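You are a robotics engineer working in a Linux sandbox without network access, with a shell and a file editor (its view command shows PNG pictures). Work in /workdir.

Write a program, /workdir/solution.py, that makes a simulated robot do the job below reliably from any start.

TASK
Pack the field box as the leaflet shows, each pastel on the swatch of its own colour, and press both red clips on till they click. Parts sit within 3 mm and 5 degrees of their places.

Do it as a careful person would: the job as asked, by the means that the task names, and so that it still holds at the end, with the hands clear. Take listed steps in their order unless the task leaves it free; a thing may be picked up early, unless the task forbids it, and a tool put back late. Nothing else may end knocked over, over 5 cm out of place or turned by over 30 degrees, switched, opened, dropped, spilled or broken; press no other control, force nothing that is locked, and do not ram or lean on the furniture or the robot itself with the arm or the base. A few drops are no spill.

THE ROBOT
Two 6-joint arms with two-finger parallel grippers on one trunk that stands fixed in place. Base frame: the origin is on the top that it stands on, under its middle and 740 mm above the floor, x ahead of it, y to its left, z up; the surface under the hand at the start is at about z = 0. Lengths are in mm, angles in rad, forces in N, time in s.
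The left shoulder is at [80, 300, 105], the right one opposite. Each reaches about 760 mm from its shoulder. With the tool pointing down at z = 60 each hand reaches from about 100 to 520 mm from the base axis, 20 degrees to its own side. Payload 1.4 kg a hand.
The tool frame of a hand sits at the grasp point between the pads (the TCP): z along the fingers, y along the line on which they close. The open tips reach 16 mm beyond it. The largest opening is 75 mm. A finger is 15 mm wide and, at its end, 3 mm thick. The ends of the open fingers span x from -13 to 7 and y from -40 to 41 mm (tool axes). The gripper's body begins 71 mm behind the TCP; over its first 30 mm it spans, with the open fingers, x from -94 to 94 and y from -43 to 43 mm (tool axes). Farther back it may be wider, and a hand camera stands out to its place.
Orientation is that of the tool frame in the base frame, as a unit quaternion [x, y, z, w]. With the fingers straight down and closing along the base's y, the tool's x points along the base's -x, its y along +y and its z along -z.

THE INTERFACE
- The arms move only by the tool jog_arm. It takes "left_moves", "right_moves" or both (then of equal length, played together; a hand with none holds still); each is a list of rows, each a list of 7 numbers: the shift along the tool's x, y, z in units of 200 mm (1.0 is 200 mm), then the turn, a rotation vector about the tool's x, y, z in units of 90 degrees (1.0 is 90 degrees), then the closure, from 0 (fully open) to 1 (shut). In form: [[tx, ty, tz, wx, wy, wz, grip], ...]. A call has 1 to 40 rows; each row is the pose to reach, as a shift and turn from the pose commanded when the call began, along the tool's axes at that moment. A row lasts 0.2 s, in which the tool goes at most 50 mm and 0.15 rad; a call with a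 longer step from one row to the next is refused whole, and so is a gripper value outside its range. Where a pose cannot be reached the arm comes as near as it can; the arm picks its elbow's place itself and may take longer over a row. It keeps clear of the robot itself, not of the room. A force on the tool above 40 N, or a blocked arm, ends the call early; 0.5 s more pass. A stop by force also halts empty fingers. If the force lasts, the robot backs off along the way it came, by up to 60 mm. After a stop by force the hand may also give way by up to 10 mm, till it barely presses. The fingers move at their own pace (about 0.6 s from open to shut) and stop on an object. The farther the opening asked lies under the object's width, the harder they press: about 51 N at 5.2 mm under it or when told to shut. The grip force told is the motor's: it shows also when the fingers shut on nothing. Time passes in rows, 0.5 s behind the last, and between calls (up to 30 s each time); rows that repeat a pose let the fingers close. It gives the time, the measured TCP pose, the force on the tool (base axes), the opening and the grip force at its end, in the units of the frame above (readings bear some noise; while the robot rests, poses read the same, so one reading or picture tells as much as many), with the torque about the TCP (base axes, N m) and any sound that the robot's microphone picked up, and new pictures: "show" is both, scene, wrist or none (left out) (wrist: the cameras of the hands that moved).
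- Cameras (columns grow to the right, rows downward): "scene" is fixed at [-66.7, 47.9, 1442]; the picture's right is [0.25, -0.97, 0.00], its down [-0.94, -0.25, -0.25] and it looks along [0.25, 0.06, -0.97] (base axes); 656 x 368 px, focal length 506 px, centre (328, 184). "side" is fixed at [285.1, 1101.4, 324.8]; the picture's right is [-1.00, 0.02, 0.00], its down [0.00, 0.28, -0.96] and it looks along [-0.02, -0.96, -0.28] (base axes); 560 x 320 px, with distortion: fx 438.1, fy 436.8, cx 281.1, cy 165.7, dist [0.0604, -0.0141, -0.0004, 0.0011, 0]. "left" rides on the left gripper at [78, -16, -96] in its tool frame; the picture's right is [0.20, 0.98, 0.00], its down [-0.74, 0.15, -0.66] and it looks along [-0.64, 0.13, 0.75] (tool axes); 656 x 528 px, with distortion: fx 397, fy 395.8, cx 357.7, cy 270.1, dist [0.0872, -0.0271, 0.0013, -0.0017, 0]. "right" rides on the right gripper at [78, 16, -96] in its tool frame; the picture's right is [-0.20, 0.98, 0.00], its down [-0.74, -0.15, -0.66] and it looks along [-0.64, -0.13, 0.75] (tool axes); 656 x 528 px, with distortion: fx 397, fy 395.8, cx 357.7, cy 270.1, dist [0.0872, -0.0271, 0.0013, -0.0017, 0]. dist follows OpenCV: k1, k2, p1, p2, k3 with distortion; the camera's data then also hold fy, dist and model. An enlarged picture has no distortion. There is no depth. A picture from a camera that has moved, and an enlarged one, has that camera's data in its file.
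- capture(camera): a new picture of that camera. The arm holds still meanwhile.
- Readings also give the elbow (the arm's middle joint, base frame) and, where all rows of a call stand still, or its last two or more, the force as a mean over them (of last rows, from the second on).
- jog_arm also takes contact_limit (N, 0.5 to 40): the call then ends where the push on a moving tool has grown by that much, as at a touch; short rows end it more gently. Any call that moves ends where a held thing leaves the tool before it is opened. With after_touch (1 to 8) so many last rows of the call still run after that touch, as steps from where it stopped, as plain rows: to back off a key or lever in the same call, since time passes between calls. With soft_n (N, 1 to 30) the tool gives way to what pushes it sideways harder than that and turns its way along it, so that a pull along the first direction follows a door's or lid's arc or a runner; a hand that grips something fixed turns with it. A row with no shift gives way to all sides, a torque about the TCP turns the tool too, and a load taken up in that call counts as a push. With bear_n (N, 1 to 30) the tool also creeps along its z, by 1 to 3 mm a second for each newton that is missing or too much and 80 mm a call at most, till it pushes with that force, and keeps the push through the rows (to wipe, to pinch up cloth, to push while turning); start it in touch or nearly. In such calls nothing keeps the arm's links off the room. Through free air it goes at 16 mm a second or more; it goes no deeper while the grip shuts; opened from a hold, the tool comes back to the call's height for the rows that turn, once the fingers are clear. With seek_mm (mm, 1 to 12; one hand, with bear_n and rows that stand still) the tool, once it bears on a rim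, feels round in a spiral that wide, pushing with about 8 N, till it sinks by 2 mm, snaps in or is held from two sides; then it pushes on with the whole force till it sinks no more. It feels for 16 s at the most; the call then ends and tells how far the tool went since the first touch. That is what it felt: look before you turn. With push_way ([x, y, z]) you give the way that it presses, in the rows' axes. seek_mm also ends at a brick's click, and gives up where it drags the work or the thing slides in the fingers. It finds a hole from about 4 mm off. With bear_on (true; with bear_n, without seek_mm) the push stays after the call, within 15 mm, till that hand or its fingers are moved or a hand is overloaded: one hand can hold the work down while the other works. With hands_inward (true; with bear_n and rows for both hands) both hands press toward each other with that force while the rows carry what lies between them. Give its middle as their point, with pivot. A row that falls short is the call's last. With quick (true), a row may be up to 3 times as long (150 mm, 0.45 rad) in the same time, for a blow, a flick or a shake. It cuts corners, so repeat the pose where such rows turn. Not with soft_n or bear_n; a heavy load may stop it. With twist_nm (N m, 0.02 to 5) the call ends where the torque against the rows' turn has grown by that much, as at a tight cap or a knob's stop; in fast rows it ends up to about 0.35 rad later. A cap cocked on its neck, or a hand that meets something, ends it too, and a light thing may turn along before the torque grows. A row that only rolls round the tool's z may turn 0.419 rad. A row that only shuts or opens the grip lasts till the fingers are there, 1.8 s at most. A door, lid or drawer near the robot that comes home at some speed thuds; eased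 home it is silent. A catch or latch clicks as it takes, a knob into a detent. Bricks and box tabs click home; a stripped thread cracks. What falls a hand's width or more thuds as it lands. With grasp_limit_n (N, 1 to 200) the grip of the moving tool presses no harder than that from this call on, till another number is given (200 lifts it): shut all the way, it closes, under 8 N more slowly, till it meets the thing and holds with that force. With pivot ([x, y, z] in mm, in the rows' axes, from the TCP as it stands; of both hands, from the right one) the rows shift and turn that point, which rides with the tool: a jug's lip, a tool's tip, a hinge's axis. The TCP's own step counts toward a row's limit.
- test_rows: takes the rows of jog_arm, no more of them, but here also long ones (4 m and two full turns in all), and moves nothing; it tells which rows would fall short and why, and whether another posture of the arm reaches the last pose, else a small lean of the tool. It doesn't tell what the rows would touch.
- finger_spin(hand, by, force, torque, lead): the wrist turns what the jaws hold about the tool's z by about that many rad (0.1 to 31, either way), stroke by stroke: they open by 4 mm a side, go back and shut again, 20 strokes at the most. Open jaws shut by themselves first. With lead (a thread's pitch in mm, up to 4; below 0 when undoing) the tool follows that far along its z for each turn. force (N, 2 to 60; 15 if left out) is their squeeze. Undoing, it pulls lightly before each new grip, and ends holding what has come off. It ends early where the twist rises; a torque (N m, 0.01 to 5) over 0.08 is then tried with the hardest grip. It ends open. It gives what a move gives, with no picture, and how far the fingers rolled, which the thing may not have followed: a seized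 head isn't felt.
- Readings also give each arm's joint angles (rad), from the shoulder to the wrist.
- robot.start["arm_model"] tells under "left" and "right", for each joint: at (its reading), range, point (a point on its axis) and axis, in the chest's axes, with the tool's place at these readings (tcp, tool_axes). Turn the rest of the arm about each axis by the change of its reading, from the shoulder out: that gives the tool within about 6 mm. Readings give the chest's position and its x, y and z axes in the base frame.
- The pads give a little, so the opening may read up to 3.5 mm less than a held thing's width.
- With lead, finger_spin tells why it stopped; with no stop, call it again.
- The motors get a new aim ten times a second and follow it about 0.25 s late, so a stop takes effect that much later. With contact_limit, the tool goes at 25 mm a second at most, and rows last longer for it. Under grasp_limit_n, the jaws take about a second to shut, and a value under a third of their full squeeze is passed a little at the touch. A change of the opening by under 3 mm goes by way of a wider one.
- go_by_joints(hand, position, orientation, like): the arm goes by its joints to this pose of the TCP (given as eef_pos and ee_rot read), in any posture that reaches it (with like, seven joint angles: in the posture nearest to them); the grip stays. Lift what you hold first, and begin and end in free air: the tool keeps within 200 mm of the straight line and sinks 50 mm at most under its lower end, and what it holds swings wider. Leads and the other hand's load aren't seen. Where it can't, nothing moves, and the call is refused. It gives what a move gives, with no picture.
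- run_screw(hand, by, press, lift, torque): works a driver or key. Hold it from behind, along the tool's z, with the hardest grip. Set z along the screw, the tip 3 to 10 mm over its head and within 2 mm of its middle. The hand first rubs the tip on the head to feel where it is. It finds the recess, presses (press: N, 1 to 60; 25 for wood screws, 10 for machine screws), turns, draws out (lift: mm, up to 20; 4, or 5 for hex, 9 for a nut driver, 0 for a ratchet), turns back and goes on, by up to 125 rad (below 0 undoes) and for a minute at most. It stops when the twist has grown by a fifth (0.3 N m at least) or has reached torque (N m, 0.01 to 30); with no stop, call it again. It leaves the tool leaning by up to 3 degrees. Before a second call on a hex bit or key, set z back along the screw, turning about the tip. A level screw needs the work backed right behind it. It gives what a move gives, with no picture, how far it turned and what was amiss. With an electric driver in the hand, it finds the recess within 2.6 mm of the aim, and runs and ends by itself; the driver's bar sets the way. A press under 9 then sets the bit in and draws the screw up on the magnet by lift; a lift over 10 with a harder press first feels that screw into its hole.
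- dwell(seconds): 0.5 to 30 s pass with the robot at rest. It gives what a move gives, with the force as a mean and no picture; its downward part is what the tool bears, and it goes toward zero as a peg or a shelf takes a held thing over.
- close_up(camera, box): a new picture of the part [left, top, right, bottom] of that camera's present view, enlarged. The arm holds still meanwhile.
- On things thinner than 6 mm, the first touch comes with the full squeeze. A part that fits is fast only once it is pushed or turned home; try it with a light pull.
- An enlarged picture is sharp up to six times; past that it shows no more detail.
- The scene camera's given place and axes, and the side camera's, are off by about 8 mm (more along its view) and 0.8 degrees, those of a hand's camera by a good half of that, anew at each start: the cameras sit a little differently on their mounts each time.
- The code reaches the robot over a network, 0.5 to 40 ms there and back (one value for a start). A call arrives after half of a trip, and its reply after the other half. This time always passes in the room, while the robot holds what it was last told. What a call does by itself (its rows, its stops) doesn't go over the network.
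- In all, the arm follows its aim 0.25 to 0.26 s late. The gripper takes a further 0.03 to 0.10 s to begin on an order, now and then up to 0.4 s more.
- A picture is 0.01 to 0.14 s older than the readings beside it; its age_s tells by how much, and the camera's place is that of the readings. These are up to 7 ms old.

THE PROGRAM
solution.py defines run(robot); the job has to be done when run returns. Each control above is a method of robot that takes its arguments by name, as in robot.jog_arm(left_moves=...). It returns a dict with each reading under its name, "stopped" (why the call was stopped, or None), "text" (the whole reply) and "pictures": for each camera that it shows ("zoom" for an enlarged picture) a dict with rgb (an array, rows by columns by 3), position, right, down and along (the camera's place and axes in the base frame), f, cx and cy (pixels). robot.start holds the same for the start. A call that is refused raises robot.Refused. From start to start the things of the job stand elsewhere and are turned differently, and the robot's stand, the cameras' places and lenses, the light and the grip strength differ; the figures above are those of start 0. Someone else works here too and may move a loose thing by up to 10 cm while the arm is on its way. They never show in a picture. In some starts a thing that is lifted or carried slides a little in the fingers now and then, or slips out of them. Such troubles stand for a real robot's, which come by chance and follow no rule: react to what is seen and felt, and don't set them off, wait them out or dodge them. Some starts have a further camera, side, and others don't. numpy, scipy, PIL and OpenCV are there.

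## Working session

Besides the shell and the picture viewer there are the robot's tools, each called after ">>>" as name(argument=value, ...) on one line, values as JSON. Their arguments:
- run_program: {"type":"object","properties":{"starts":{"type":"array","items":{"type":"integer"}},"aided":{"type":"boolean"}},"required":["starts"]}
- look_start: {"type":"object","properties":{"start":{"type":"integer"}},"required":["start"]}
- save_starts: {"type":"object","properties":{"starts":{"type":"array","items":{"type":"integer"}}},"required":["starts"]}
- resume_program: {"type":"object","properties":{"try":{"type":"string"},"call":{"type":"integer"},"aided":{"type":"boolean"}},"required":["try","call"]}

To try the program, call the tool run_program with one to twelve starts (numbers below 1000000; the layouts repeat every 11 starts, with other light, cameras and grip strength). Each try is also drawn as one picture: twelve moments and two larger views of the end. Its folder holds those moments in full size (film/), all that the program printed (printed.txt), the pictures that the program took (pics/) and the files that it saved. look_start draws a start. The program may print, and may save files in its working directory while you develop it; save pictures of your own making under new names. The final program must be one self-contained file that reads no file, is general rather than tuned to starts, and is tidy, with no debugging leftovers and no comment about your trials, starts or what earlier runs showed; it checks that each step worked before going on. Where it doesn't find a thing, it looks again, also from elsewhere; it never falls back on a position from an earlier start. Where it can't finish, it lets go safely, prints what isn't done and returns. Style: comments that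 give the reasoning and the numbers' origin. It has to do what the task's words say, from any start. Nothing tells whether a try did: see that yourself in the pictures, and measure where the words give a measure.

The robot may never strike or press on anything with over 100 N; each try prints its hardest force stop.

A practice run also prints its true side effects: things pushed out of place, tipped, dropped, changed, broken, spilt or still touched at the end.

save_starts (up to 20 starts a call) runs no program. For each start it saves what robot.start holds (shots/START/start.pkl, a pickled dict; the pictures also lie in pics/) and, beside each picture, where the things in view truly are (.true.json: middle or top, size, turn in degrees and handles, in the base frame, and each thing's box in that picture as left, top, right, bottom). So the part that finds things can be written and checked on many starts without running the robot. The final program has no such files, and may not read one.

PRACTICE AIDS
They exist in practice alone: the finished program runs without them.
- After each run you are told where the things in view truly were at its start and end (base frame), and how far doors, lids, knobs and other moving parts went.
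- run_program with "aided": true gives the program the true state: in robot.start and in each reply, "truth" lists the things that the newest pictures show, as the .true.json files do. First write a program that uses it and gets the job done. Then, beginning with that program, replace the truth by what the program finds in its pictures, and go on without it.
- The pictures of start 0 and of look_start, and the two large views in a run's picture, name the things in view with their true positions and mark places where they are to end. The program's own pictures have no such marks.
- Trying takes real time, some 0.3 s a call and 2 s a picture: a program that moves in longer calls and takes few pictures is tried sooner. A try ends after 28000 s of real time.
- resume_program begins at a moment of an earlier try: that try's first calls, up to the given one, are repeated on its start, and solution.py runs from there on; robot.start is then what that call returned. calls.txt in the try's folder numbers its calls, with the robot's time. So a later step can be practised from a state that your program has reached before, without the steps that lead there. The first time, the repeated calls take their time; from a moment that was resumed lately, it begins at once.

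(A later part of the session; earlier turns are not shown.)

```bash
cd /workdir; cat src/e_arm.py src/f_plan.py
```

```text
# ---------------------------------------------------------------- the arms
# Joints are counted alike for both arms: swing about the base's z, three pitch joints, the
# wrist's sideways tilt and its roll. The lengths and ranges are those of the robot's arm_model.

UPPER, FORE, WRIST, HAND = 264, (245, 0, 60), 74, (-44, 0, -166.3)
LOWEST = np.array([-2.55, -1.5, 0.07, -1.5, -1.5, -2.03])
HIGHEST = np.array([2.55, 2.02, 3.02, 1.515, 1.5, 2.03])


def forward(base, q):
    """The tool's pose at these joint angles."""
    T = pose(base, rot([0, 0, q[0]])) @ pose((20, 0, 0), rot([0, q[1], 0]))
    T = T @ pose((0, 0, UPPER), rot([0, q[2] - np.pi / 2, 0])) @ pose(FORE, rot([0, q[3] - np.pi / 2, 0]))
    return T @ pose((0, 0, -WRIST), rot([q[4], 0, 0]) @ rot([0, 0, q[5]])) @ pose(HAND) @ DOWN


def inverse(base, T):
    """The joint angles for a tool pose, elbow up and whatever their ranges; None if too far."""
    wrist = T @ DOWN @ pose(-np.array(HAND))
    x, y, z = wrist[:3, 3] - base
    swing = np.arctan2(y, x)
    M = rot([0, 0, -swing]) @ wrist[:3, :3]
    pitch = np.arctan2(M[0, 2], M[2, 2])
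    out, up = np.hypot(x, y) - 20 + WRIST * np.sin(pitch), z + WRIST * np.cos(pitch)
    fore, span = np.linalg.norm(FORE), np.hypot(out, up)
    bend = (UPPER ** 2 + fore ** 2 - span ** 2) / (2 * UPPER * fore)
    if abs(bend) > 0.97:
        return None
    shoulder = np.arctan2(out, up) - np.arccos((UPPER ** 2 + span ** 2 - fore ** 2) / (2 * UPPER * span))
    elbow = np.pi - np.arccos(bend) + np.arctan2(FORE[2], FORE[0])
    return np.array([swing, shoulder, elbow, pitch - shoulder - elbow + np.pi,
                     np.arcsin(np.clip(-M[1, 2], -1, 1)), np.arctan2(M[1, 0], M[1, 1])])


def between(A, B, step):
    """Poses on the straight way from A to B, B included, at most `step` mm or 0.1 rad apart."""
    d = gap(A, B)
    count = int(max(np.linalg.norm(d[:3]) / step, np.linalg.norm(d[3:]) / 0.1)) + 1
    return [A @ nudge(d * k / count) for k in range(1, count + 1)]


def finger_edges(view, T, opening):
    """The outline of both fingers, for the tool at T."""
    eye = apply(inv(T), view.T[:3, 3])
    points, along, outward = [], [], []
    for side in (-1, 1):
        outline, middle = finger(FINGER, side, opening), finger((-3, 3, -8), side, opening)
        for a, b in [*zip(outline[:2], outline[1:3]), *zip(outline[4:], outline[5:])]:
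            count = int(np.linalg.norm(b - a) / 1.5)
            for p in np.linspace(a, b, count + 2)[1:-1]:
                normal = unit(np.cross(b - a, eye - p))
                points.append(p)
                along.append(unit(b - a))
                outward.append(normal * np.sign(normal @ (p - middle)))
    inner = np.tile(np.array(FINGER_GREY, float), (len(points), 1))
    return Edges(view, T, np.array(points), np.array(along), np.array(outward), inner, inner * np.nan)


class Arm:
    """One arm with its hand and camera. Poses given and returned are true ones, as far as the
    calibration knows: the true joint angles are the readings plus `offsets`."""

    # Friction stops each joint about this much short of its aim. Aims that swing to both sides
    # by a little more leave it on the mark instead. The signs keep the swing mostly level.
    FRICTION = np.array([0.004, 0.008, -0.008, 0.005, 0.004, 0.005])

    def __init__(self, robot, name):
        self.robot, self.name = robot, name
        self.side = 1 if name == 'left' else -1
        self.base = np.array([60, 300 * self.side, 105.0])
        self.offsets, self.gain = np.zeros(6), np.ones(3)
        self.clicked = False            # whether a click was heard since it last took a part
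        self.take(robot.start)
        self.aim = self.read.copy()     # the joint angles last commanded
        self.closure = 0.0
        self.cruise = 100               # how high the hand and its load keep while getting about
        self.part, self.held, self.width = None, None, 0    # what it holds, its pose in the tool
        self.box = None                 # where the box is by this arm's own measure
        self.mount = inv(forward(self.base, self.read)) @ camera_pose(robot.start['pictures'][name])

    def take(self, reply):
        q = reply[self.name + '_joint angles']
        self.read = np.array([-self.side * q[0], q[1], q[3], q[4],
                              self.side * (q[5] - np.pi / 2), self.side * q[6]])
        self.opening = reply[self.name + '_grip_width']
        self.reply = reply
        self.clicked |= any(sound in str(reply.get('heard')) for sound in ('snap', 'click'))

    def tool(self, read=None):
        return forward(self.base, (self.read if read is None else read) + self.offsets)

    def view(self):
        """The picture that came with the last reply."""
        view = View.of(self.reply['pictures'][self.name], self.tool() @ self.mount, self.gain)
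        view.hide(self.tool(), hand_solids(self.opening))
        return view

    def joints(self, T, slack=0.0):
        """The readings that put the tool at T, or None where it cannot go."""
        q = inverse(self.base, T)
        if q is None:
            return None
        q -= self.offsets
        slack = slack * np.array([1, 1, 1, 0.3, 1, 1])
        return q if (q > LOWEST + slack).all() and (q < HIGHEST - slack).all() else None

    def near(self, T):
        """The readings for T, with the fingers leaning outward as far as need be: the last pitch
        joint ends its range when a hand that points down is high or far out."""
        axis = unit(np.cross(T[:3, 3] - self.base, [0, 0, 1]))
        for angle in np.radians(np.arange(0, 60, 0.5)):
            q = inverse(self.base, pose(T[:3, 3], rot(axis * angle) @ T[:3, :3]))
            if q is not None and q[3] - self.offsets[3] < HIGHEST[3]:
                return (q - self.offsets).clip(LOWEST, HIGHEST)
        raise Setback(f'the {self.name} arm does not reach that far')

    def lifted(self, q):
        """These readings, raised till the hand and its load are at cruising height."""
        points = hand_points(40)
        if self.part:
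            points = np.vstack([points, *apply(self.held, corners(self.part.blocks))])
        T = self.tool(q)
        for _ in range(4):
            low = self.cruise - apply(self.tool(q), points)[:, 2].min()
            if low > 2:
                T = pose((0, 0, low)) @ T
                q = self.near(T)
        return q

    def short_steps(self, a, b):
        step = gap(forward(self.base, a), forward(self.base, b))
        if np.linalg.norm(step[:3]) < 47 and np.linalg.norm(step[3:]) < 0.14:
            return [b]
        return self.short_steps(a, (a + b) / 2) + self.short_steps((a + b) / 2, b)

    def rows(self, aims):
        start = forward(self.base, self.aim)
        steps = [gap(start, forward(self.base, q)) / ([200] * 3 + [np.pi / 2] * 3) for q in aims]
        return {self.name + '_moves': [[*map(float, step), float(self.closure)] for step in steps]}

    def drive(self, path, look=False, **options):
        """Go through these readings. Returns why the robot stopped early, or None."""
        aims = [self.aim]
        for q in path:
            aims += self.short_steps(aims[-1], q)
        for k in range(1, len(aims), 22):       # a call's turn stays under half a turn
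            last = k + 22 >= len(aims)
            self.take(self.robot.jog_arm(**self.rows(aims[k:k + 22]), **options,
                                         show='wrist' if look and last else 'none'))
            if self.reply['stopped']:
                self.aim = self.read.copy()
                return self.reply['stopped']
            self.aim = aims[k:k + 22][-1]
        return None

    def go(self, path, settle=False, look=False):
        """Drive through free air; with `settle`, end within about 0.3 mm of the last readings."""
        goal = path[-1]
        if settle:
            path = path + [goal + self.FRICTION * k for k in (1.5, -1.4, 1.2, -1, 0.7, -0.4, 0)]
        stopped = self.drive(path + [goal], look)
        if stopped:
            raise Setback(f'the {self.name} arm was stopped: {stopped}')
        if np.linalg.norm(gap(self.tool(), self.tool(goal))[:3]) > 15:
            self.aim = self.read.copy()
            raise Setback(f'the {self.name} arm fell short of its aim')
        if settle:      # what is left now is sag, so count the coming rows from where the arm is
            self.aim = self.aim + 0.8 * (self.read - goal)

    def line(self, T, step=25, start=None):
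        return [self.near(P) for P in between(self.tool(self.aim if start is None else start), T, step)]

    def way_out(self, q):
        """From these readings up to cruising height, then back to where a swing meets neither
        the leaflets (beyond 400 mm) nor the trunk (more than 50 degrees inward)."""
        T, top = self.tool(q), self.tool(self.lifted(q))
        path = [q] + self.line(pose(top[:3, 3], T[:3, :3]), start=q)
        back = (self.base - T[:3, 3]) * [1, 1, 0]
        back *= max(1 - 400 / np.linalg.norm(back), 0)
        path += self.line(pose(back) @ top, 40, start=path[-1]) if back.any() else []
        if path[-1][0] * self.side < -0.87:
            path.append(np.r_[-0.87 * self.side, path[-1][1:]])
        return path

    def way_to(self, goal):
        """A path of readings that stays at cruising height between its ends."""
        shift = self.tool(goal)[:3, 3] - self.tool(self.aim)[:3, 3]
        if np.linalg.norm(shift[:2]) < 25 and abs(goal - self.aim)[[0, 4, 5]].max() < 0.3:
            return self.line(self.tool(goal))
        out, down = self.way_out(self.aim), self.way_out(goal)[::-1]
        count = int((abs(down[0] - out[-1]) / [0.09, 0.09, 0.09, 0.09, 0.12, 0.12]).max()) + 1
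        return out[1:] + [self.lifted(q) for q in np.linspace(out[-1], down[0], count + 1)[1:-1]] + down

    def travel(self, goal, **options):
        self.go(self.way_to(goal), **options)

    def rest(self, swing=0.95):
        """Swing outward by this angle, clear of the other arm and the scene camera's view."""
        goal = self.lifted(np.array([swing * self.side, 0.25, 1.35, 1.45, 0, 0]))
        if abs(goal - self.aim)[:3].max() > 0.2:
            self.travel(goal)

    def sync(self):
        """Rows count from the pose last commanded, which is not told; so command one outright."""
        T = forward(self.base, self.aim)
        self.take(self.robot.go_by_joints(hand=self.name, position=T[:3, 3].tolist(),
                                          orientation=Rotation.from_matrix(T[:3, :3]).as_quat().tolist()))

    def back_off(self):
        """After a setback, go straight up and start counting anew."""
        self.drive(self.line(pose(self.tool(self.lifted(self.aim))[:3, 3], self.tool(self.aim)[:3, :3])))
        self.aim = self.read.copy()
        self.sync()

    def open_to(self, width):
        self.closure = max(1 - width / 75, 0)

    def grip(self, force=None):
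        """Work the fingers alone: shut them with this force, or else bring them to `closure`."""
        options = {}
        if force:
            self.closure, options = 1.0, {'grasp_limit_n': force}
        self.drive([self.aim] * 2, **options)

    def fit_mount(self, pictures):
        """Find where the camera sits on the hand, from the fingers' outline in pictures taken
        with the hand open. The mount is off mostly along the view, so start at three depths."""
        views = [View.of(p, np.eye(4)) for p in pictures]
        guess, doubt = inv(self.mount), spread(5, 4, 5, 0.5, 0.5, 0.5)

        def edges(view, T):
            return finger_edges(view, T, 75)
        fits = [Fit([v], edges, pose((0, 0, depth)) @ guess, doubt, reach=6)
                for v in views[:2] for depth in (-10, 0, 10)]
        fit = Fit(views, edges, guess, doubt, start=max(fits, key=lambda f: f.support).T, reach=1.5)
        if fit.support > 0.5:
            self.mount = inv(fit.T)
        return fit.support > 0.5


# ---------------------------------------------------------------- choosing grasps

TIP = np.array([-1, 0, 8])      # the middle of the fingertips' rounding, whose radius is 8
ROBOT = np.array([block(48, 48, (0, 45), FOAM), block(28, 28, (0, 700), FOAM),       # trunk
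                  block((10, 112), (255, 345), (0, 150), FOAM), block((10, 112), (-345, -255), (0, 150), FOAM)])


class Grasp:
    """A way to take a part. `held` is the part's pose in the tool frame once the pads have
    squared it up; `reach` is the tool's pose in the part's frame just before they close."""

    def __init__(self, part, side, along, pitch, lean, twist, play):
        self.side, self.pitch, self.play = side, pitch, play
        self.width = 2 * part.hold[3 if side % 180 else 4]
        middle = pose((0, 0, part.tip + 8)) @ turn(z=side) @ DOWN @ pose((along, 0, 0))
        hand = turn(y=pitch) @ pose(-TIP)
        self.held, self.reach = inv(middle @ hand), middle @ turn(x=lean, z=twist) @ hand
        self.opening = min(self.width + 2 * play + 0.3 * (abs(lean) + abs(twist)), 75)
        self.cost = ((pitch / 12) ** 2 + (abs(lean) + abs(twist)) / 3 + 5 * (side % 180 != part.side)
                     + abs(along - part.along[0]) / 5 + 1.5 * (play < 7))


def grasps(part):
    """All ways to take a part, the plainest first. Only a pastel is light and short enough to
    be taken at a slant or askew."""
    if part.kind != 'pastel':
        options = grid(range(0, 360, 180 - part.side), part.along, [0, -10, 10, -20], [0], [0], [7, 4])
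    else:
        pitches = [0, -10, 10, -20, 20, -30, 30, -38]
        options = np.vstack([grid([0, 180], part.along, pitches, [0], [0], [7, 4]),
                             grid([90, 270], [0], pitches, [0], [0], [7, 4]),
                             grid([0, 180], [0, 12], pitches, [-18, -9, 0, 9, 18], [-20, -10, 0, 10, 20], [7])])
    return sorted((Grasp(part, *o) for o in np.unique(options, axis=0)), key=lambda g: g.cost)


def block_gap(points, T, blocks):
    """Distance from the points to the nearest of these blocks; negative inside."""
    p = apply(inv(T), points)[:, None]
    d = np.maximum(blocks[:, :3] - p, p - blocks[:, 3:6])
    return (np.linalg.norm(d.clip(0), axis=2) + d.max(2).clip(max=0)).min()


def crowding(room):
    """The cost of having only so many mm of room; the map is good to about 2."""
    return 0.1 * max(8 - room, 0) ** 2 + 4 * max(2 - room, 0)


class Scene:
    """What is known of where things are, and what follows for the arms."""

    def __init__(self):
        self.parts = kit()
        self.grasps = {kind: grasps(p) for kind, p in {p.kind: p for p in self.parts}.items()}
        self.box, self.plan, self.racks = None, None, []
        self.shunned = {}       # extra cost for kinds of grasp that did not work

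    def contents(self, kinds=KINDS):
        """The packed parts' blocks, in the box's frame."""
        return np.vstack([np.empty((0, 10))]
                         + [moved(p.blocks, p.seat) for p in self.parts if p.packed and p.kind in kinds])

    def box_in_colour(self):
        return np.vstack([BOX, self.contents()] + [moved(np.array([block(17, 6, (0, 0.1), swatch_colour(p))]), p.seat)
                                                   for p in self.parts if p.kind == 'pastel'])

    def things(self, but=None):
        """Pose and blocks of all that the hands must keep clear of while they go for one part."""
        racks = [] if but and but.kind == 'divider' else [(T, RACK) for T in self.racks]
        return [(self.box, np.vstack([BOX_HULL, self.contents()]))] + racks + [
            (p.T, p.blocks) for p in self.parts if p.T is not None and p is not but]

    def over_box(self, part):
        """The corners of a loose part that lie within the box's outline, in the box's frame."""
        points = apply(inv(self.box) @ part.T, corners(part.blocks)[0])
        return points[(abs(points[:, :2]) < (144, 84)).all(1)]

    def in_box(self, part):
        return part.T is not None and (self.over_box(part)[:, 2] > FOAM_TOP).any()

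    def pinned(self, part):
        """Whether the box rests on this part."""
        return part.T is not None and len(self.over_box(part)) > 0 and not self.in_box(part)

    def room(self, points, but=None):
        """How far these points keep from everything except the ground and one part."""
        middle = points.mean(0)
        span = np.linalg.norm(points - middle, axis=1).max()
        near = [(T, blocks) for T, blocks in self.things(but)
                if np.linalg.norm(T[:3, 3] - middle) < span + abs(blocks[:, :6]).max() * 1.3 + 40]
        return min([self.plan.clutter_gap(points).min(), block_gap(points, np.eye(4), ROBOT) - 10]
                   + [block_gap(points, T, blocks) for T, blocks in near])

    def hand_cost(self, arm, T, opening, part, rise=12):
        """The cost of bringing the hand to T from above; infinite where the arm cannot."""
        above = arm.joints(pose((0, 0, rise)) @ T, 0.03)
        if above is None or arm.joints(T, 0.06) is None:
            return np.inf
        strain = max(3 - 25 * np.minimum(above - LOWEST, HIGHEST - above).min(), 0)
        points = apply(T, hand_points(opening))
        sunk = max(min(part.T[2, 3] if part.T is not None else 9, BOARD_TOP) + 2 - points[:, 2].min(), 0)
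        links = np.linspace(arm.base, T[:3, 3] + [0, 0, 200], 20)       # up to 45 mm to each side
        room = min(self.room(points, part), block_gap(links, np.eye(4), ROBOT[:2]) - 45)
        return crowding(room) + 3 * sunk + strain if room > -4 else np.inf

    def seating(self, arm, part, held, width):
        """The cost of packing a part that is held so, and which way round to do it."""
        slant = np.degrees(np.arccos(-held[2, 2]))
        if slant > (24 if part.kind == 'pastel' else 14) or (part.side and abs(held[0, 0]) > 0.5):
            return np.inf, None
        seats = part.seat, part.seat @ turn(z=180)
        costs = [self.hand_cost(arm, self.box @ s @ inv(held), width + 6, part, part.entry + 8) for s in seats]
        return min(costs), seats[np.argmin(costs)]

    def best_grasp(self, part, arms, T, direct, limit):
        """The cheapest (cost, arm, grasp) for a part lying at T. Direct: it must also serve
        to pack the part; else it only has to lift it."""
        best = limit, None, None
        for grasp in self.grasps[part.kind]:
            for arm in arms:
                cost = grasp.cost + self.shunned.get((part, arm, grasp.side), 0)
                if cost < best[0]:
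                    cost += self.hand_cost(arm, T @ grasp.reach, grasp.opening, part)
                if cost < best[0] and direct:
                    cost += self.seating(arm, part, grasp.held, grasp.width)[0] / 3
                if cost < best[0]:
                    best = cost, arm, grasp
        return best

    def choose(self, part, arms):
        """Pack in one go where that is not much more awkward than setting down in between."""
        lifting = self.best_grasp(part, arms, part.T, False, 80)
        direct = self.best_grasp(part, arms, part.T, True, lifting[0] + 7)
        _, arm, grasp = direct if direct[1] else lifting
        if arm is None:
            raise Setback(f'no arm gets at the {part.name}')
        return arm, grasp

    def free_spot(self, arm, part, held, width, arms):
        """A pose on bare, even ground where this arm can set the part down and either arm can
        take it up for packing."""
        area = footprint(part.blocks, 12)
        here = arm.tool()[:2, 3]
        spots = grid(np.arange(140, 461, 20), np.arange(-160, 561, 20))
        spots = spots[np.argsort(np.linalg.norm(spots - self.box[:2, 3], axis=1) + 0.3 * np.linalg.norm(spots - here, axis=1))]
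        best = np.inf, None
        for rank, (x, y, yaw) in enumerate((*spot, yaw) for spot in spots for yaw in range(0, 180, 30)):
            if rank / 150 > best[0]:
                break
            T = pose((x, y, 0)) @ turn(z=yaw)
            table, board = self.plan.ground_shares(apply(T, area))
            if max(table, board) < 0.97 or not self.plan.even(apply(T, area)):
                continue
            T[2, 3] = BOARD_TOP * (board > table)
            cost = rank / 150 + crowding(self.room(apply(T, area) + [0, 0, 15], part))
            if cost < best[0]:
                ways = T, T @ turn(z=180)
                costs = [self.hand_cost(arm, W @ inv(held), width + 12, part) for W in ways]
                cost, T = cost + min(costs), ways[np.argmin(costs)]
            if cost < best[0]:
                more, taker, _ = self.best_grasp(part, arms, T, True, min(best[0] - cost, 8))
                if taker:
                    best = cost + more, T
        if best[1] is None:
            raise Setback(f'no free spot for the {part.name}')
        return best[1]
```

```bash
cd /workdir; cat src/g_job.py src/h_work.py
```

```text
# ---------------------------------------------------------------- taking stock

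class Survey(Scene):
    """Keeps the scene up to date with the scene camera, and the arms true to it."""

    def __init__(self, robot):
        super().__init__()
        self.robot, self.arms = robot, [Arm(robot, 'left'), Arm(robot, 'right')]
        self.fix = np.eye(4)        # corrects the scene camera's given pose
        self.level_known = False    # whether a hand has measured the box's height and tilt

    def photograph(self, low, high, enlarged=True):
        """A plan of a region, from close-ups that have about the plan's own resolution."""
        picture = self.robot.capture(camera='scene')['pictures']['scene']
        whole = View.of(picture, self.fix @ camera_pose(picture))
        points = grid(*np.linspace(low, high, 30).T, [Plan.LEVEL])
        reach = np.min([np.linalg.norm(points - arm.base, axis=1) for arm in self.arms], 0)
        pixels = whole.project(points[whole.sees(points) & (reach < 620)])
        full = np.array(whole.valid.shape[::-1])
        size = full * min(Plan.PIXEL * whole.focal[0] / whole.T[2, 3], 1)
        first, span = pixels.min(0), np.ptp(pixels, axis=0)
        count, views = np.ceil(span / (size - 6)), [whole]
        for index in grid(*map(np.arange, count)) if enlarged else []:
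            corner = (first + span * (index + 0.5) / count - size / 2).clip(0, full - size)
            if ((pixels > corner) & (pixels < corner + size)).all(1).sum() > 3:
                reply = self.robot.close_up(camera='scene', box=[int(v) for v in (*corner, *(corner + size))])
                views.append(View.of(reply['pictures']['zoom'], whole.T))
        return Plan(views, low, high)

    def find_box(self, plan):
        """From straight above the box's height and tilt hardly show, so where it has not been
        moved they stay as a hand has measured them."""
        blocks = np.vstack([BOX, self.contents()])
        guesses = [T for _, T in plan.rectangles(np.array(block(144, 84, (0, RIM), WALNUT)), 5)]
        if self.box is not None:    # its ends look alike, and nobody turns it by a quarter turn
            guesses = [T @ turn(z=180 * (T[:3, 0] @ self.box[:3, 0] < 0)) for T in guesses]
        fit = max((fit_blocks([plan], blocks, T, spread(3, 3, 4, 2, 2, 1), reach=5) for T in guesses),
                  key=lambda f: f.support)
        same = self.box is not None and fit_blocks([plan], blocks, self.box, spread(3, 3, 0.2, 0.1, 0.1, 1))
        if same and same.support > max(fit.support - 0.1, 0.5):
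            self.box = same.T
        elif fit.support > 0.5:
            self.box, self.level_known = fit.T, False
        else:
            raise Setback('the box is not in sight')

    def read_swatches(self):
        """Turn the box's frame the leaflet's way round, and seat each pastel on its swatch.
        Where the colours leave a doubt of under two deviations, the leaflet decides."""
        pastels = [p for p in self.parts if p.kind == 'pastel']
        seen = np.array(swatch_colours(self.plan, self.box))
        costs = colour_distance(seen[:, None], np.array([swatch_colour(p) for p in pastels]))
        if np.trace(costs[::-1]) < np.trace(costs):
            self.box, costs = self.box @ turn(z=180), costs[::-1]
        order = linear_sum_assignment(costs - 2 * np.eye(len(pastels)))[1]
        first = self.parts.index(pastels[0])
        for k, (x, y) in enumerate(POCKETS):
            self.parts[first + k] = pastels[order[k]]
            pastels[order[k]].seat = pose((x, y, SWATCH))

    def follow_box(self, plan):
        """Find the box anew, and with it whatever lies loose in it."""
        riders, before = [p for p in self.parts if self.in_box(p)], self.box
        self.find_box(plan)
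        for part in riders:
            part.T = self.box @ inv(before) @ part.T
        for arm in self.arms:
            arm.box = self.box

    def survey(self, kinds=('cover', 'clip', 'divider', 'pastel'), wide=False):
        """Swing the arms out of view and find the box and the loose parts, big ones first so
        that their handles are not taken for pastels. The kit lies mostly to the left."""
        for arm, swing in zip(self.arms, (2.3, 2.3 if wide else 0.95)):
            arm.rest(swing)
        if self.box is None or wide:
            self.find_box(self.photograph((-20, -800), (740, 800), enlarged=False))
        middle, half = (0, 920) if wide else (self.box[1, 3] * 0.5 + 100, 640)
        self.plan = self.photograph((-160 if wide else -20, middle - half), (740, middle + half))
        self.follow_box(self.plan)
        if kinds:
            self.plan.rule_out(self.box, BOX_HULL)
        for kind in kinds:
            parts = [p for p in self.parts if p.kind == kind and not p.packed and not self.in_box(p)]
            for part, T in zip(parts, sightings(self.plan, parts) if parts else []):
                if T is not None:       # else a hand will look where it was last seen
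                    part.T = T
                    self.plan.rule_out(T, part.blocks)
        self.racks = self.racks or [p.T for p in self.parts if p.kind == 'divider' and p.T is not None]
        self.plan.map_clutter()

    def viewpoints(self, arm, count):
        """Readings from which this hand sees much of the box, as unlike each other as can be.
        The arm is not calibrated yet and may be 30 mm off, so they keep 45 mm clear."""
        points = apply(self.box, grid(np.linspace(-140, 140, 9), np.linspace(-80, 80, 5), [FOAM_TOP]))
        options = []
        for x, y, z, yaw, lean, tilt in grid(np.arange(-160, 161, 80), np.arange(-240, 241, 80), [115, 150],
                                             [-60, -30, 0, 30, 60], [0, -20], [-12, 0, 12]):
            place = np.r_[self.box[:2, 3] + [x, y], z]
            out = place - arm.base
            T = pose(place) @ turn(z=np.degrees(np.arctan2(out[1], out[0]))) @ turn(x=tilt, y=lean) @ turn(z=yaw) @ DOWN
            q = arm.joints(T, 0.1)
            if q is not None and np.hypot(*out[:2]) > 150:
                p = apply(inv(T @ arm.mount), points)       # the fingers fill the picture's lower half
                seen = (abs(p[:, 0]) < 0.7 * p[:, 2]) & (abs(p[:, 1] / p[:, 2] + 0.3) < 0.35) & (p[:, 2] > 0)
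                options.append((seen.mean(), q))
        most = max((share for share, _ in options), default=0)
        options = [q for share, q in sorted(options, key=lambda o: -o[0]) if share > 0.6 * most
                   and self.room(apply(arm.tool(q), hand_points(75))[::5]) > 45]
        chosen = options[:1]
        while len(chosen) < min(count, len(options)):
            chosen.append(max(options, key=lambda q: np.linalg.norm((q - chosen) * [2, 3, 3, 2, 2, 0.7], axis=1).min()))
        return chosen[:1] + sorted(chosen[1:], key=lambda q: q[5])

    def solve_offsets(self, sights, guess):
        """The joints' offsets and the box's pose that explain all (arm, readings, box in the
        camera's frame). Play and sag leave some 2 mm and 0.4 degrees unexplained."""
        def misfit(x):
            box = guess @ nudge(x[12:])
            for arm, offsets in zip(self.arms, x[:12].reshape(2, 6)):
                arm.offsets = offsets
            return np.concatenate([x[:12] / 0.04, x[12:] / spread(20, 20, 6, 1, 1, 1.5)] + [
                gap(box, arm.tool(q) @ arm.mount @ seen) / spread(2, 2, 2, 0.4, 0.4, 0.4) for arm, q, seen in sights])
        x = least_squares(misfit, np.zeros(18), x_scale=np.r_[[0.01] * 12, 3, 3, 3, [0.01] * 3], loss='soft_l1', f_scale=2).x
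        misfit(x)
        self.box = guess @ nudge(x[12:])

    def calibrate(self):
        """Let both hands look at the box from several postures. That gives each joint's offset,
        each camera's mount and exposure, and the error in the scene camera's pose."""
        self.survey(kinds=())
        self.read_swatches()
        before, sights = self.box, []
        for arm, count in zip(self.arms, (5, 4)):
            pictures, gains = [self.robot.start['pictures'][arm.name]], []
            arm.open_to(75)
            for q in self.viewpoints(arm, count):
                arm.travel(q, look=True)
                pictures.append(arm.reply['pictures'][arm.name])
                view = arm.view()
                T = match_box(view, self.box, self.box_in_colour(), spread(25, 25, 15, 3, 3, 3) / (2 if gains else 1))
                view = View.of(pictures[-1], view.T, camera_gain(view, T))
                view.hide(arm.tool(), hand_solids(75))
                fit = fit_blocks([view], BOX, T, spread(2, 2, 5, 2, 2, 1), reach=5)
                if fit.support > 0.6:
                    gains.append(camera_gain(view, fit.T))
                    sights.append((arm, arm.read, inv(view.T) @ fit.T))
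                    self.solve_offsets(sights, before)
            if len(gains) < 2 or not arm.fit_mount(pictures):
                raise Setback(f'the {arm.name} hand does not see the box or its own fingers')
            arm.gain = np.median(gains, 0)
            arm.rest()
        self.solve_offsets(sights, before)
        true, self.box = self.box, before
        self.find_box(self.photograph(before[:2, 3] - 280, before[:2, 3] + 280))
        if np.linalg.norm(self.box[:2, 3] - before[:2, 3]) > 5:
            raise Setback('the box was moved meanwhile')
        middle = (0, 0, FOAM_TOP)
        change = pose(apply(true, middle)) @ turn(z=heading(true) - heading(before)) @ pose(-apply(before, middle))
        self.fix, self.box, self.level_known = change @ self.fix, true, True


# ---------------------------------------------------------------- handling the parts

def stray(part, T, seat):
    """How far a part at T is from a seat: its corners' greatest sideways and upward miss."""
    points = corners(part.blocks)[0, ::2]
    miss = apply(inv(seat) @ T, points) - points
    return np.linalg.norm(miss[:, :2], axis=1).max(), miss[:, 2].max()


class Job(Survey):
    """The map stays as the scene camera gives it, since that keeps neighbours true to each
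    other. What a hand sees differs from it by that arm's errors and steers only that hand."""

    def set_cruise(self):
        """Keep 20 mm over the highest thing on the table; cloths are up to 50 mm high."""
        top = max([apply(T, corners(blocks))[..., 2].max() for T, blocks in self.things()] + [50])
        for arm in self.arms:
            arm.cruise = top + 20

    def sight(self, arm, part, guess, doubt, least):
        """Find a loose part in the hand's picture."""
        view = arm.view()
        for T, blocks in self.things(part):
            if np.linalg.norm(T[:3, 3] - part.T[:3, 3]) < 250:
                view.hide(guess @ inv(part.T) @ T, corners(blocks))
        fit = fit_blocks([view], part.blocks, guess, doubt)
        if fit.support < least:
            part.T = None
            raise Setback(f'the {part.name} is not where it was')
        return fit.T

    def pick(self, part):
        """Look from high up, look again from just above the part, and take it."""
        arm, grasp = self.choose(part, self.arms)
        for other in self.arms:
            if other is not arm and other.aim[0] * other.side < 0.8:
                other.rest()
        arm.open_to(grasp.opening)
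        arm.travel(arm.lifted(arm.near(part.T @ grasp.reach)), look=True)
        T = self.sight(arm, part, part.T, spread(6, 6, 4, 2, 2, 2), 0.5)
        if stray(part, T, part.T)[0] > 15:      # more than the arm's error: it has been moved
            part.T = T
            grasp = self.choose(part, [arm])[1]
            arm.open_to(grasp.opening)
        rise = pose((0, 0, part.hold[5] - part.tip + 7))
        arm.travel(arm.near(rise @ T @ grasp.reach), settle=True, look=True)
        goal = self.sight(arm, part, T, spread(1.5, 1.5, 2, 1, 1, 1), 0.3) @ grasp.reach
        above = arm.near(rise @ goal)
        arm.go([above] + arm.line(goal, 10, above), settle=True)
        arm.grip(part.force)
        arm.clicked = False
        if not -4 < arm.opening - grasp.width < 2:
            self.shunned[part, arm, grasp.side] = self.shunned.get((part, arm, grasp.side), 0) + 4
            raise Setback(f'the fingers missed the {part.name}')
        pull = 0
        if self.pinned(part):       # lifting would overturn the box, so draw it out lengthwise
            pull = 35 * np.sign(part.T[:3, 0] @ (part.T[:3, 3] - apply(self.box, self.over_box(part)).mean(0)))
        arm.part, arm.held, arm.width, part.T = part, grasp.held, grasp.width, None
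        if pull:
            arm.go(arm.line(pose(pull * T[:3, 0]) @ goal, 2.5))
        return arm

    def see_load(self, arm, view, slack):
        """Find how the part sits in the fingers. The pads fix it in three ways; along them it
        may be off by `slack` mm and degrees, and by much more if it has slid."""
        blocks, tool = arm.part.blocks, arm.tool()
        across = abs(arm.held[1, :2]) > 0.7
        doubt = spread(*np.where(across, 0.5, slack), slack, *np.where(across, slack, 1), 1)
        fit = fit_blocks([view], blocks, tool @ arm.held, doubt)
        if fit.support < 0.4:
            raise Setback(f'the {arm.part.name} is not in the fingers as it should be')
        arm.held = inv(tool) @ fit.T
        view.hide(fit.T, corners(blocks))

    def see_box(self, arm, view, doubt):
        """Packed dividers have little play, so they serve as marks too. A cover in the hand
        leaves too little in view to tell the box's tilt, which is why that is kept."""
        marks, others = np.vstack([BOX, self.contents(['divider'])]), self.contents(KINDS[1:])
        level = (2, 0.2, 0.2) if self.level_known else (5, 2.5, 2.5)
        fit = fit_blocks([view], marks, levelled(arm.box, self.box), spread(doubt, doubt, *level, doubt / 3), others)
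        if fit.support < 0.45:
            raise Setback('the box is not where it was')
        arm.box = fit.T
        if not self.level_known and fit.count > 300 and fit.support > 0.7:
            self.box, self.level_known = levelled(self.box, fit.T), True

    def see_both(self, arm, first=False):
        view = arm.view()
        self.see_load(arm, view, 2.5 if first else 1)
        self.see_box(arm, view, 5 if first else 2)

    def let_go(self, arm):
        arm.open_to(arm.width + 8)
        arm.grip()
        arm.part = None

    def set_down(self, arm):
        part = arm.part
        T = self.free_spot(arm, part, arm.held, arm.width, self.arms)
        arm.travel(arm.lifted(arm.near(T @ inv(arm.held))), look=True)
        try:
            self.see_load(arm, arm.view(), 2.5)
        except Setback:
            pass        # the arm is soft enough to set it down however it hangs
        arm.go(arm.line(pose((0, 0, -3)) @ T @ inv(arm.held), 12), settle=True)
        self.let_go(arm)
        part.T = T
        arm.travel(arm.lifted(arm.aim))

    def lower(self, arm, seat, wobble):
        """Line the part up just over its opening and lower it. The aims swing by a little more
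        than the joints' friction meanwhile, so that the chamfers can guide it in."""
        def tool_at(height):
            return arm.box @ pose((0, 0, height)) @ seat @ inv(arm.held)
        gate = arm.part.entry + 4
        for _ in range(4):
            goal = tool_at(gate)
            arm.go(arm.line(goal, 15), settle=True, look=True)
            self.see_both(arm)
            if stray(arm.part, goal @ arm.held, arm.box @ seat)[0] < 1:
                break
        heights = np.r_[np.arange(gate, gate - 9, -1.5), np.arange(gate - 9, 0, -4), -1]
        path = [arm.near(tool_at(h)) + arm.FRICTION * wobble * (-1) ** k for k, h in enumerate(heights)]
        arm.go(path + [arm.near(tool_at(-1.5))], look=True)
        self.see_both(arm)
        return stray(arm.part, arm.tool() @ arm.held, arm.box @ seat)

    def press(self, arm):
        """The arm gives 0.75 N for each mm that its aim lies too deep: 9, 15 and 22 N here."""
        rest = arm.tool(arm.aim)
        for depth in (12, 20, 30):
            arm.drive(arm.line(pose(-depth * arm.box[:3, 2]) @ rest, 3) + [arm.near(pose(-depth * arm.box[:3, 2]) @ rest)] * 2)
            if arm.clicked:
                break
        arm.go(arm.line(rest, 8))
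        if not arm.clicked:
            raise Setback(f'{arm.part.name} does not click')

    def insert(self, arm, seat):
        """Bring the held part to its seat, let go and look whether it sits there."""
        part = arm.part
        arm.travel(arm.lifted(arm.near(arm.box @ pose((0, 0, part.entry + 4)) @ seat @ inv(arm.held))), look=True)
        self.see_both(arm, first=True)
        if self.seating(arm, part, arm.held, arm.width)[0] > 25:
            return      # it has turned in the fingers
        for wobble in (1.2, 1.6, 2):
            aside, above = self.lower(arm, seat, wobble)
            if arm.clicked or (aside < 2.5 and above < part.entry - 2.5):
                break
        else:
            raise Setback(f'the {part.name} does not go in')
        if part.kind == 'clip':
            self.press(arm)
        self.let_go(arm)
        part.T = self.box @ seat
        arm.go(arm.line(pose((0, 0, 25)) @ arm.tool(arm.aim)), look=True)
        view = arm.view()
        others = moved(np.vstack([BOX, self.contents()]), inv(seat))
        part.packed = True
        try:
            self.see_box(arm, view, 2)
        finally:
            part.packed = False
        fit = fit_blocks([view], part.blocks, arm.box @ seat, spread(1, 1, 3, 2, 2, 1), others)
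        aside, above = stray(part, fit.T, arm.box @ seat)
        _p('SEATED', part.name, round(aside, 1), round(above, 1), round(fit.support, 2))
        if not arm.clicked and (fit.support < 0.5 or aside > 3.5 or above > 4.5):
            part.T = self.box @ inv(arm.box) @ fit.T
            raise Setback(f'the {part.name} does not sit right')
        part.T, part.packed = None, True

    def holder(self, part):
        return next((arm for arm in self.arms if arm.part is part), None)

    def pack(self, part):
        """Pack a part, by way of a free spot where it must change hands or grips."""
        for _ in range(4):
            self.set_cruise()
            if part.T is None and not self.holder(part):
                raise Setback(f'the {part.name} is not in sight')
            arm = self.holder(part) or self.pick(part)
            cost, seat = self.seating(arm, part, arm.held, arm.width)
            if cost < 25:
                self.insert(arm, seat)
            if part.packed:
                return
            self.set_down(arm)
        raise Setback(f'no grip on the {part.name} serves to pack it')

    def unpin(self, part):
        self.set_cruise()
        arm = self.pick(part)
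        self.box, self.level_known = levelled(self.box, pose((0, 0, BOARD_TOP))), False
        self.set_down(arm)
        self.survey()

    def recover(self, thorough):
        """Get the hands clear, then look at everything anew. A part that is still held stays so
        at first, as the box may have been moved onto a spot that was free."""
        for arm in self.arms:
            if arm.closure == 1:
                arm.grip()
                if not arm.part or arm.opening < arm.width - 4.5:
                    arm.part = None
                    arm.open_to(max(arm.opening, arm.width) + 8)
                    arm.grip()
            arm.back_off()
        for arm in self.arms:
            if arm.part:
                arm.rest()
                self.follow_box(self.photograph(self.box[:2, 3] - 320, self.box[:2, 3] + 320))
                if not thorough:
                    return
                self.set_down(arm)
        if self.plan is not None:
            self.survey(wide=thorough)

    def insist(self, tries, step, *arguments):
        """Try a step so many times; tell whether it worked."""
        for count in range(tries):
            try:
                step(*arguments)
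                return True
            except (Setback, self.robot.Refused) as trouble:
                print('trying anew:', trouble)
            try:
                self.recover(thorough=count > 0)
            except (Setback, self.robot.Refused) as trouble:
                print('while recovering:', trouble)
        return False

    def prepare(self):
        for arm in self.arms:
            arm.sync()
        self.calibrate()
        self.survey()

    def work(self):
        if self.insist(3, self.prepare):
            for part in self.parts:
                self.insist(3, lambda: self.pinned(part) and self.unpin(part))
            for kind in KINDS:
                parts = [p for p in self.parts if p.kind == kind]
                for part in parts * 2:
                    part.packed or self.insist(3, self.pack, part)
                if not all(p.packed for p in parts):
                    break
        for arm in self.arms:
            arm.rest()
        print('not done:', [p.name for p in self.parts if not p.packed])


def run(robot):
    Job(robot).work()
```

```bash
cd /workdir; cat dev/hook.py dev/ov.sh dev/tr.sh dev/rr.py dev/rf.py dev/replay.py dev/ed.py; ls runs; ls runs/015_start1
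```

```text
# ================= DEV HOOK
import pickle as _pk, time as _tm, traceback as _tb, sys as _sys
np.set_printoptions(precision=2,suppress=True,linewidth=200)
_LOG=[]; _N=[0]; _T0=_tm.time(); _TXT=open('trace.txt','w')
def _p(*a): print(f'[{_N[0]}]',*a,file=_TXT,flush=True)
def _who(n=2):
    f=_sys._getframe(n); o=[]
    while f and len(o)<3:
        if f.f_code.co_name[0] not in '_<' and f.f_code.co_name not in('go','drive','travel','fit_blocks'): o.append(f.f_code.co_name)
        f=f.f_back
    return '<'.join(o[:2])
def _six(d): return '(%.1f %.1f %.1f | %.1f %.1f %.1f)'%(*d[:3],*np.degrees(d[3:]))
class _Rec:
    def __init__(s,robot):
        s._r=robot; s.start=robot.start; s.Refused=robot.Refused; s._note('start',{},robot.start)
    def _note(s,name,kw,r):
        for k,p in r.get('pictures',{}).items(): p['_file']=f'{_N[0]:03d}_{k}'
        _LOG.append(('call',_N[0],name,kw,{k:({c:{a:b for a,b in p.items() if a!='rgb'} for c,p in v.items()} if k=='pictures' else v) for k,v in r.items()}))
    def __getattr__(s,name):
        f=getattr(s._r,name)
        def call(**kw):
            _N[0]+=1; r=f(**kw); s._note(name,kw,r); return r
        return call
_of=View.of.__func__
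def _vof(cls,picture,T=None,gain=1.0):
    v=_of(cls,picture,T,gain); v._meta={a:b for a,b in picture.items() if a!='rgb'}; return v
View.of=classmethod(_vof)
_fb=fit_blocks
def fit_blocks(views,blocks,guess,doubt,others=None,**o):
    t=_tm.process_time(); f=_fb(views,blocks,guess,doubt,others,**o); v=views[0]
    if hasattr(v,'_meta'):
        _LOG.append(('fit',_N[0],_who(),dict(meta=v._meta,T=v.T,gain=v.gain,solids=list(v.solids),blocks=blocks,guess=guess,doubt=doubt,others=others,o=o,out=f.T,support=f.support)))
        sd=np.sqrt(np.diag(np.linalg.inv(f.sure+np.diag(doubt**-2.)))) 
        _p('  fit',_who(),'sup %.2f n%d'%(f.support,f.count),'d',_six(gap(guess,f.T)),'sd',_six(sd),'t%.1f'%(_tm.process_time()-t))
    return f
_dr=Arm.drive
def _drive(s,path,look=False,**o):
    r=_dr(s,path,look,**o); T=s.tool(); G=s.tool(path[-1]); R=s.reply
    snd=['HEARD '+str(R['heard'])] if 'heard' in R else []
    _p(s.name[0],_who(),'n%d'%len(path),'at',T[:3,3].round(),'err',_six(np.r_[T[:3,3]-G[:3,3],rotvec(T[:3,:3]@G[:3,:3].T)]),'F',np.round(R[s.name+'_contact_force']),'w%.1f'%s.opening,'t%.0f'%R['time_s'],r or '',*snd)
    return r
Arm.drive=_drive
_si=Setback.__init__
def _sinit(s,*a): _si(s,*a); _p('SETBACK',*a)
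Setback.__init__=_sinit
_so=Survey.solve_offsets
def _solve(s,sights,guess):
    _so(s,sights,guess); _p('offsets',*[np.degrees(a.offsets).round(1) for a in s.arms],'box',s.box[:3,3].round(1),np.degrees(rotvec(s.box[:3,:3])).round(1))
    if len(sights)>=8:
        for arm,q,seen in sights: _p('    res',arm.name[0],q.round(2),_six(gap(s.box,arm.tool(q)@arm.mount@seen)))
Survey.solve_offsets=_solve
_sv=Survey.survey
def _survey(s,*a,**k):
    _sv(s,*a,**k); _LOG.append(('survey',_N[0],dict(fix=s.fix,box=s.box,parts=[(p.name,p.T,p.packed) for p in s.parts]))); P=s.plan; img=P.raw[...,::-1].copy(); img[P.distances[1]==0]//=2; img[P.distances[0]==0]//=np.array([1,2,2],np.uint8)
    for T,b in s.things():
        cv2.polylines(img,[cv2.convexHull(P.project(apply(T,corners(b))).reshape(-1,2).astype(np.int32))],True,(0,255,255),1)
    cv2.imwrite('plan_%03d.jpg'%_N[0],np.rot90(img).copy())
    _p('survey box',s.box[:3,3].round(1),round(heading(s.box),1),'missing',[p.name for p in s.parts if p.T is None and not p.packed])
Survey.survey=_survey
_ch=Scene.choose
def _choose(s,part,arms):
    a,g=_ch(s,part,arms); _p('CHOOSE',part.name,a.name,'at',part.T[:3,3].round(),'side',g.side,'pitch',g.pitch,'cost %.1f'%g.cost,'open %.0f'%g.opening,'room %.1f'%s.room(apply(part.T@g.reach,hand_points(g.opening)),part)); return a,g
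Scene.choose=_choose
def _state(j):
    r=lambda a:np.round(a,6).tolist()
    return dict(fix=r(j.fix),box=r(j.box),racks=[r(T) for T in j.racks],parts=[(p.name,r(p.seat),p.packed) for p in j.parts],arms=[(r(a.offsets),r(a.mount),r(a.gain),r(a.aim),a.closure) for a in j.arms])
_pack=Job.pack
def _pk2(s,part):
    _LOG.append(('state',_N[0],_state(s))); _p('PACK',part.name); return _pack(s,part)
Job.pack=_pk2
def _resume(S):
    ai=Arm.__init__
    def init(s,robot,name):
        class R: start=dict(robot.start,pictures={name:dict(position=[0,0,0],right=[1,0,0],down=[0,1,0],along=[0,0,1])})
        ai(s,R,name); s.robot=robot
    Arm.__init__=init
    def prepare(j):
        j.fix,j.box,j.racks=np.array(S['fix']),np.array(S['box']),[np.array(T) for T in S.get('racks',[])]
        by={p.name:p for p in j.parts}; j.parts=[by[n] for n,_,_ in S['parts']]
        for p,(n,seat,packed) in zip(j.parts,S['parts']):
            p.packed=packed
            if p.kind=='pastel': p.seat=np.array(seat)
        for a,(o,m,g,aim,c) in zip(j.arms,S['arms']):
            a.offsets,a.mount,a.gain,a.closure=np.array(o),np.array(m),np.array(g),min(c,.9); a.sync()
        j.level_known=True; j.survey()
    Job.prepare=prepare
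_run=run
def run(robot):
    try: _run(_Rec(robot))
    except BaseException: _p(_tb.format_exc()); print(_tb.format_exc()[-600:])
    finally:
        _pk.dump(_LOG,open('log.pkl','wb')); print('calls',_N[0],'real %.0f cpu %.0f'%(_tm.time()-_T0,_tm.process_time()))
#!/bin/bash
# overview of a run: setbacks, surveys with missing parts, sounds, doubtful seats
for r in "$@"; do echo "== $r"; awk '/SETBACK|HEARD [^s]|Traceback|Error/ {print substr($0,1,100)} /survey box/ && !/missing \[\]/ {print substr($0,1,140)} /SEATED/ {if ($(NF-2)>2 || $(NF-1)>2.5 || $NF<0.7) print}' /workdir/runs/$r*/trace.txt; done
#!/bin/bash
# tr.sh run from to
awk -v a=$2 -v b=$3 '{n=substr($1,2,length($1)-2)+0; if(n>=a&&n<=b)print}' /workdir/runs/$1*/trace.txt | grep -v "rest<" | sed -E 's/ sd \([^)]*\)//; s/ t[0-9]+\.[0-9]$//; s/<[a-z_]+ / /; s/\. +/ /g' | cut -c1-${4:-135}
"""overlays across runs with logged results: rr.py run:n,n run:n ... [scale] ; crop to the top 430 rows"""
from rf import *
g=load('abcde'); sc=1.; ims=[]; args=sys.argv[1:]
if ':' not in args[-1]: sc=float(args.pop())
for a in args:
    r,ns=a.split(':'); d,L=loadrun(r)
    for n in map(int,ns.split(',')):
        img=None
        for l in L:
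            if l[0]=='fit' and l[1]==n:
                v,f=refit(g,d,l[3]); img=show(g,v,[f],sc,img)
        if img is None: img=cv2.resize(cv2.imread([f for k,f in FILES[d].items() if k.startswith(f'{n:03d}_')][0]),None,fx=sc,fy=sc)
        img=img[:int(400*sc),int(80*sc):int(570*sc)].copy(); cv2.putText(img,r[-2:]+':'+str(n),(5,20),0,.7,(255,255,255),2); ims.append(img)
cv2.imwrite('/workdir/v/r.png',tile(ims,max(1,int(2000/ims[0].shape[1]))))
"""replay fits: rf.py RUN out.png call[,call..] [scale]"""
from lib import *
def loadrun(run):
    d=glob.glob(f'/workdir/runs/{run}*')[0] if not os.path.isdir(run) else run
    L=pickle.load(open(d+'/log.pkl','rb')); names=[p['_file'] for l in L if l[0]=='call' for k,p in sorted(l[4].get('pictures',{}).items())]
    files=sorted(glob.glob(d+'/pics/*.png'),key=lambda f:(int(os.path.basename(f).split('_')[0]),f))
    if len(names)!=len(files): print('pics mismatch',len(names),len(files))
    FILES[d]=dict(zip(names,files)); return d,L
FILES={}
def pic(d,meta):
    p=dict(meta); p['rgb']=cv2.imread(FILES[d][meta['_file']])[...,::-1].copy(); return p
def mkview(g,d,a):
    v=g['View'].of(pic(d,a['meta']),a['T'],a['gain']); v.solids=list(a['solids']); return v
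def six(d): return '(%.1f %.1f %.1f | %.1f %.1f %.1f)'%(*d[:3],*np.degrees(d[3:]))
def refit(g,d,a,**o):
    v=mkview(g,d,a); return v,g['fit_blocks']([v],a['blocks'],a['guess'],a['doubt'],a['others'],**{**a['o'],**o})
def tile(ims,cols):
    h=max(i.shape[0] for i in ims); w=max(i.shape[1] for i in ims)
    out=np.zeros((h*((len(ims)-1)//cols+1),w*min(cols,len(ims)),3),np.uint8)
    for k,i in enumerate(ims): out[k//cols*h:k//cols*h+i.shape[0],k%cols*w:k%cols*w+i.shape[1]]=i
    return out
if __name__=='__main__':
    g=load('abcde'); d,L=loadrun(sys.argv[1]); sc=float(sys.argv[3]) if len(sys.argv)>3 else 1; ims=[]
    for n in map(int,sys.argv[2].split(',')):
        img=None
        for l in L:
            if l[0]=='fit' and l[1]==n:
                v,f=refit(g,d,l[3]); print(n,l[2],'%.2f was %.2f'%(f.support,l[3]['support']),six(g['gap'](l[3]['guess'],f.T)))
                img=show(g,v,[f],sc,img)
        if img is None: img=cv2.resize(cv2.imread([f for k,f in FILES[d].items() if k.startswith(f'{n:03d}_')][0]),None,fx=sc,fy=sc)
        img=img[:int(430*sc)].copy(); cv2.putText(img,str(n),(5,20),0,.7,(255,255,255),2); ims.append(img)
    cv2.imwrite('/workdir/v/r.png',tile(ims,max(1,int(2000/ims[0].shape[1]))))
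def scene_views(g,d,L,n,fix=np.eye(4)):
    """views of the last scene capture at or before call n"""
    C=[l for l in L if l[0]=='call' and l[1]<=n]; k=max(i for i,l in enumerate(C) if l[2]=='capture'); V=[]
    for l in C[k:]:
        if l[2] not in('capture','close_up'): break
        p=pic(d,list(l[4]['pictures'].values())[0]); V.append(g['View'].of(p,V[0].T if V else fix@g['camera_pose'](p)))
    return V
"""replay a run's own solution.py on its logged replies up to a call; print the Job state as a literal"""
from rf import *
class Stop(BaseException): pass
class Fake:
    class Refused(Exception): pass
    def __init__(s,d,L,until,strict=True):
        s.d=d; s.C=[l for l in L if l[0]=='call']; s.k=0; s.until=until; s.start=s.rep(0); s.strict=strict
    def rep(s,k):
        r=dict(s.C[k][4]); r['pictures']={c:pic(s.d,p) for c,p in r.get('pictures',{}).items()}; return r
    def __getattr__(s,name):
        def call(**kw):
            if s.k>=s.until: raise Stop
            s.k+=1; assert s.C[s.k][2]==name,(s.k,name,s.C[s.k][2]); return s.rep(s.k)
        return call
def state(j):
    r=lambda a:np.round(a,6).tolist()
    return dict(fix=r(j.fix),box=r(j.box),parts=[(p.name,r(p.seat),p.packed) for p in j.parts],arms=[(r(a.offsets),r(a.mount),r(a.gain),r(a.aim),a.closure) for a in j.arms])
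def replay(run,until):
    d,L=loadrun(run); src=open(d+'/solution.py').read().split('# ================= DEV HOOK')[0]; g={}; exec(src,g)
    j=g['Job'](Fake(d,L,until)); g['LIMIT']=19
    try: j.work()
    except Stop: pass
    return g,j
if __name__=='__main__':
    g,j=replay(sys.argv[1],int(sys.argv[2])); open('/workdir/v/state.py','w').write('_STATE='+repr(state(j))+'\n'); print([p.name for p in j.parts if not p.packed])
def sub(f,a,b):
    f=[x for x in __import__('glob').glob('/workdir/src/%s*.py'%f)][0] if len(f)==1 else f
    s=open(f).read(); assert s.count(a)==1,(f,s.count(a),a); open(f,'w').write(s.replace(a,b))
def span(f,a,b,new):
    f=[x for x in __import__('glob').glob('/workdir/src/%s*.py'%f)][0] if len(f)==1 else f
    s=open(f).read(); i=s.index(a); j=s.index(b,i) if b else len(s); open(f,'w').write(s[:i]+new+s[j:])
002_start0
003_start0
004_start0
005_start0
006_start0
007_start0
008_start0
009_start11
009_start12
009_start13
009_start14
009_start15
009_start16
009_start17
009_start18
009_start19
009_start20
009_start21
010_start0
011_start0
012_start0
013_start0
014_start0
015_start1
015_start2
015_start3
015_start4
calls.txt
film
film.png
log.pkl
pics
plan_011.jpg
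plan_035.jpg
plan_085.jpg
plan_172.jpg
plan_219.jpg
plan_242.jpg
printed.txt
solution.py
trace.txt
```

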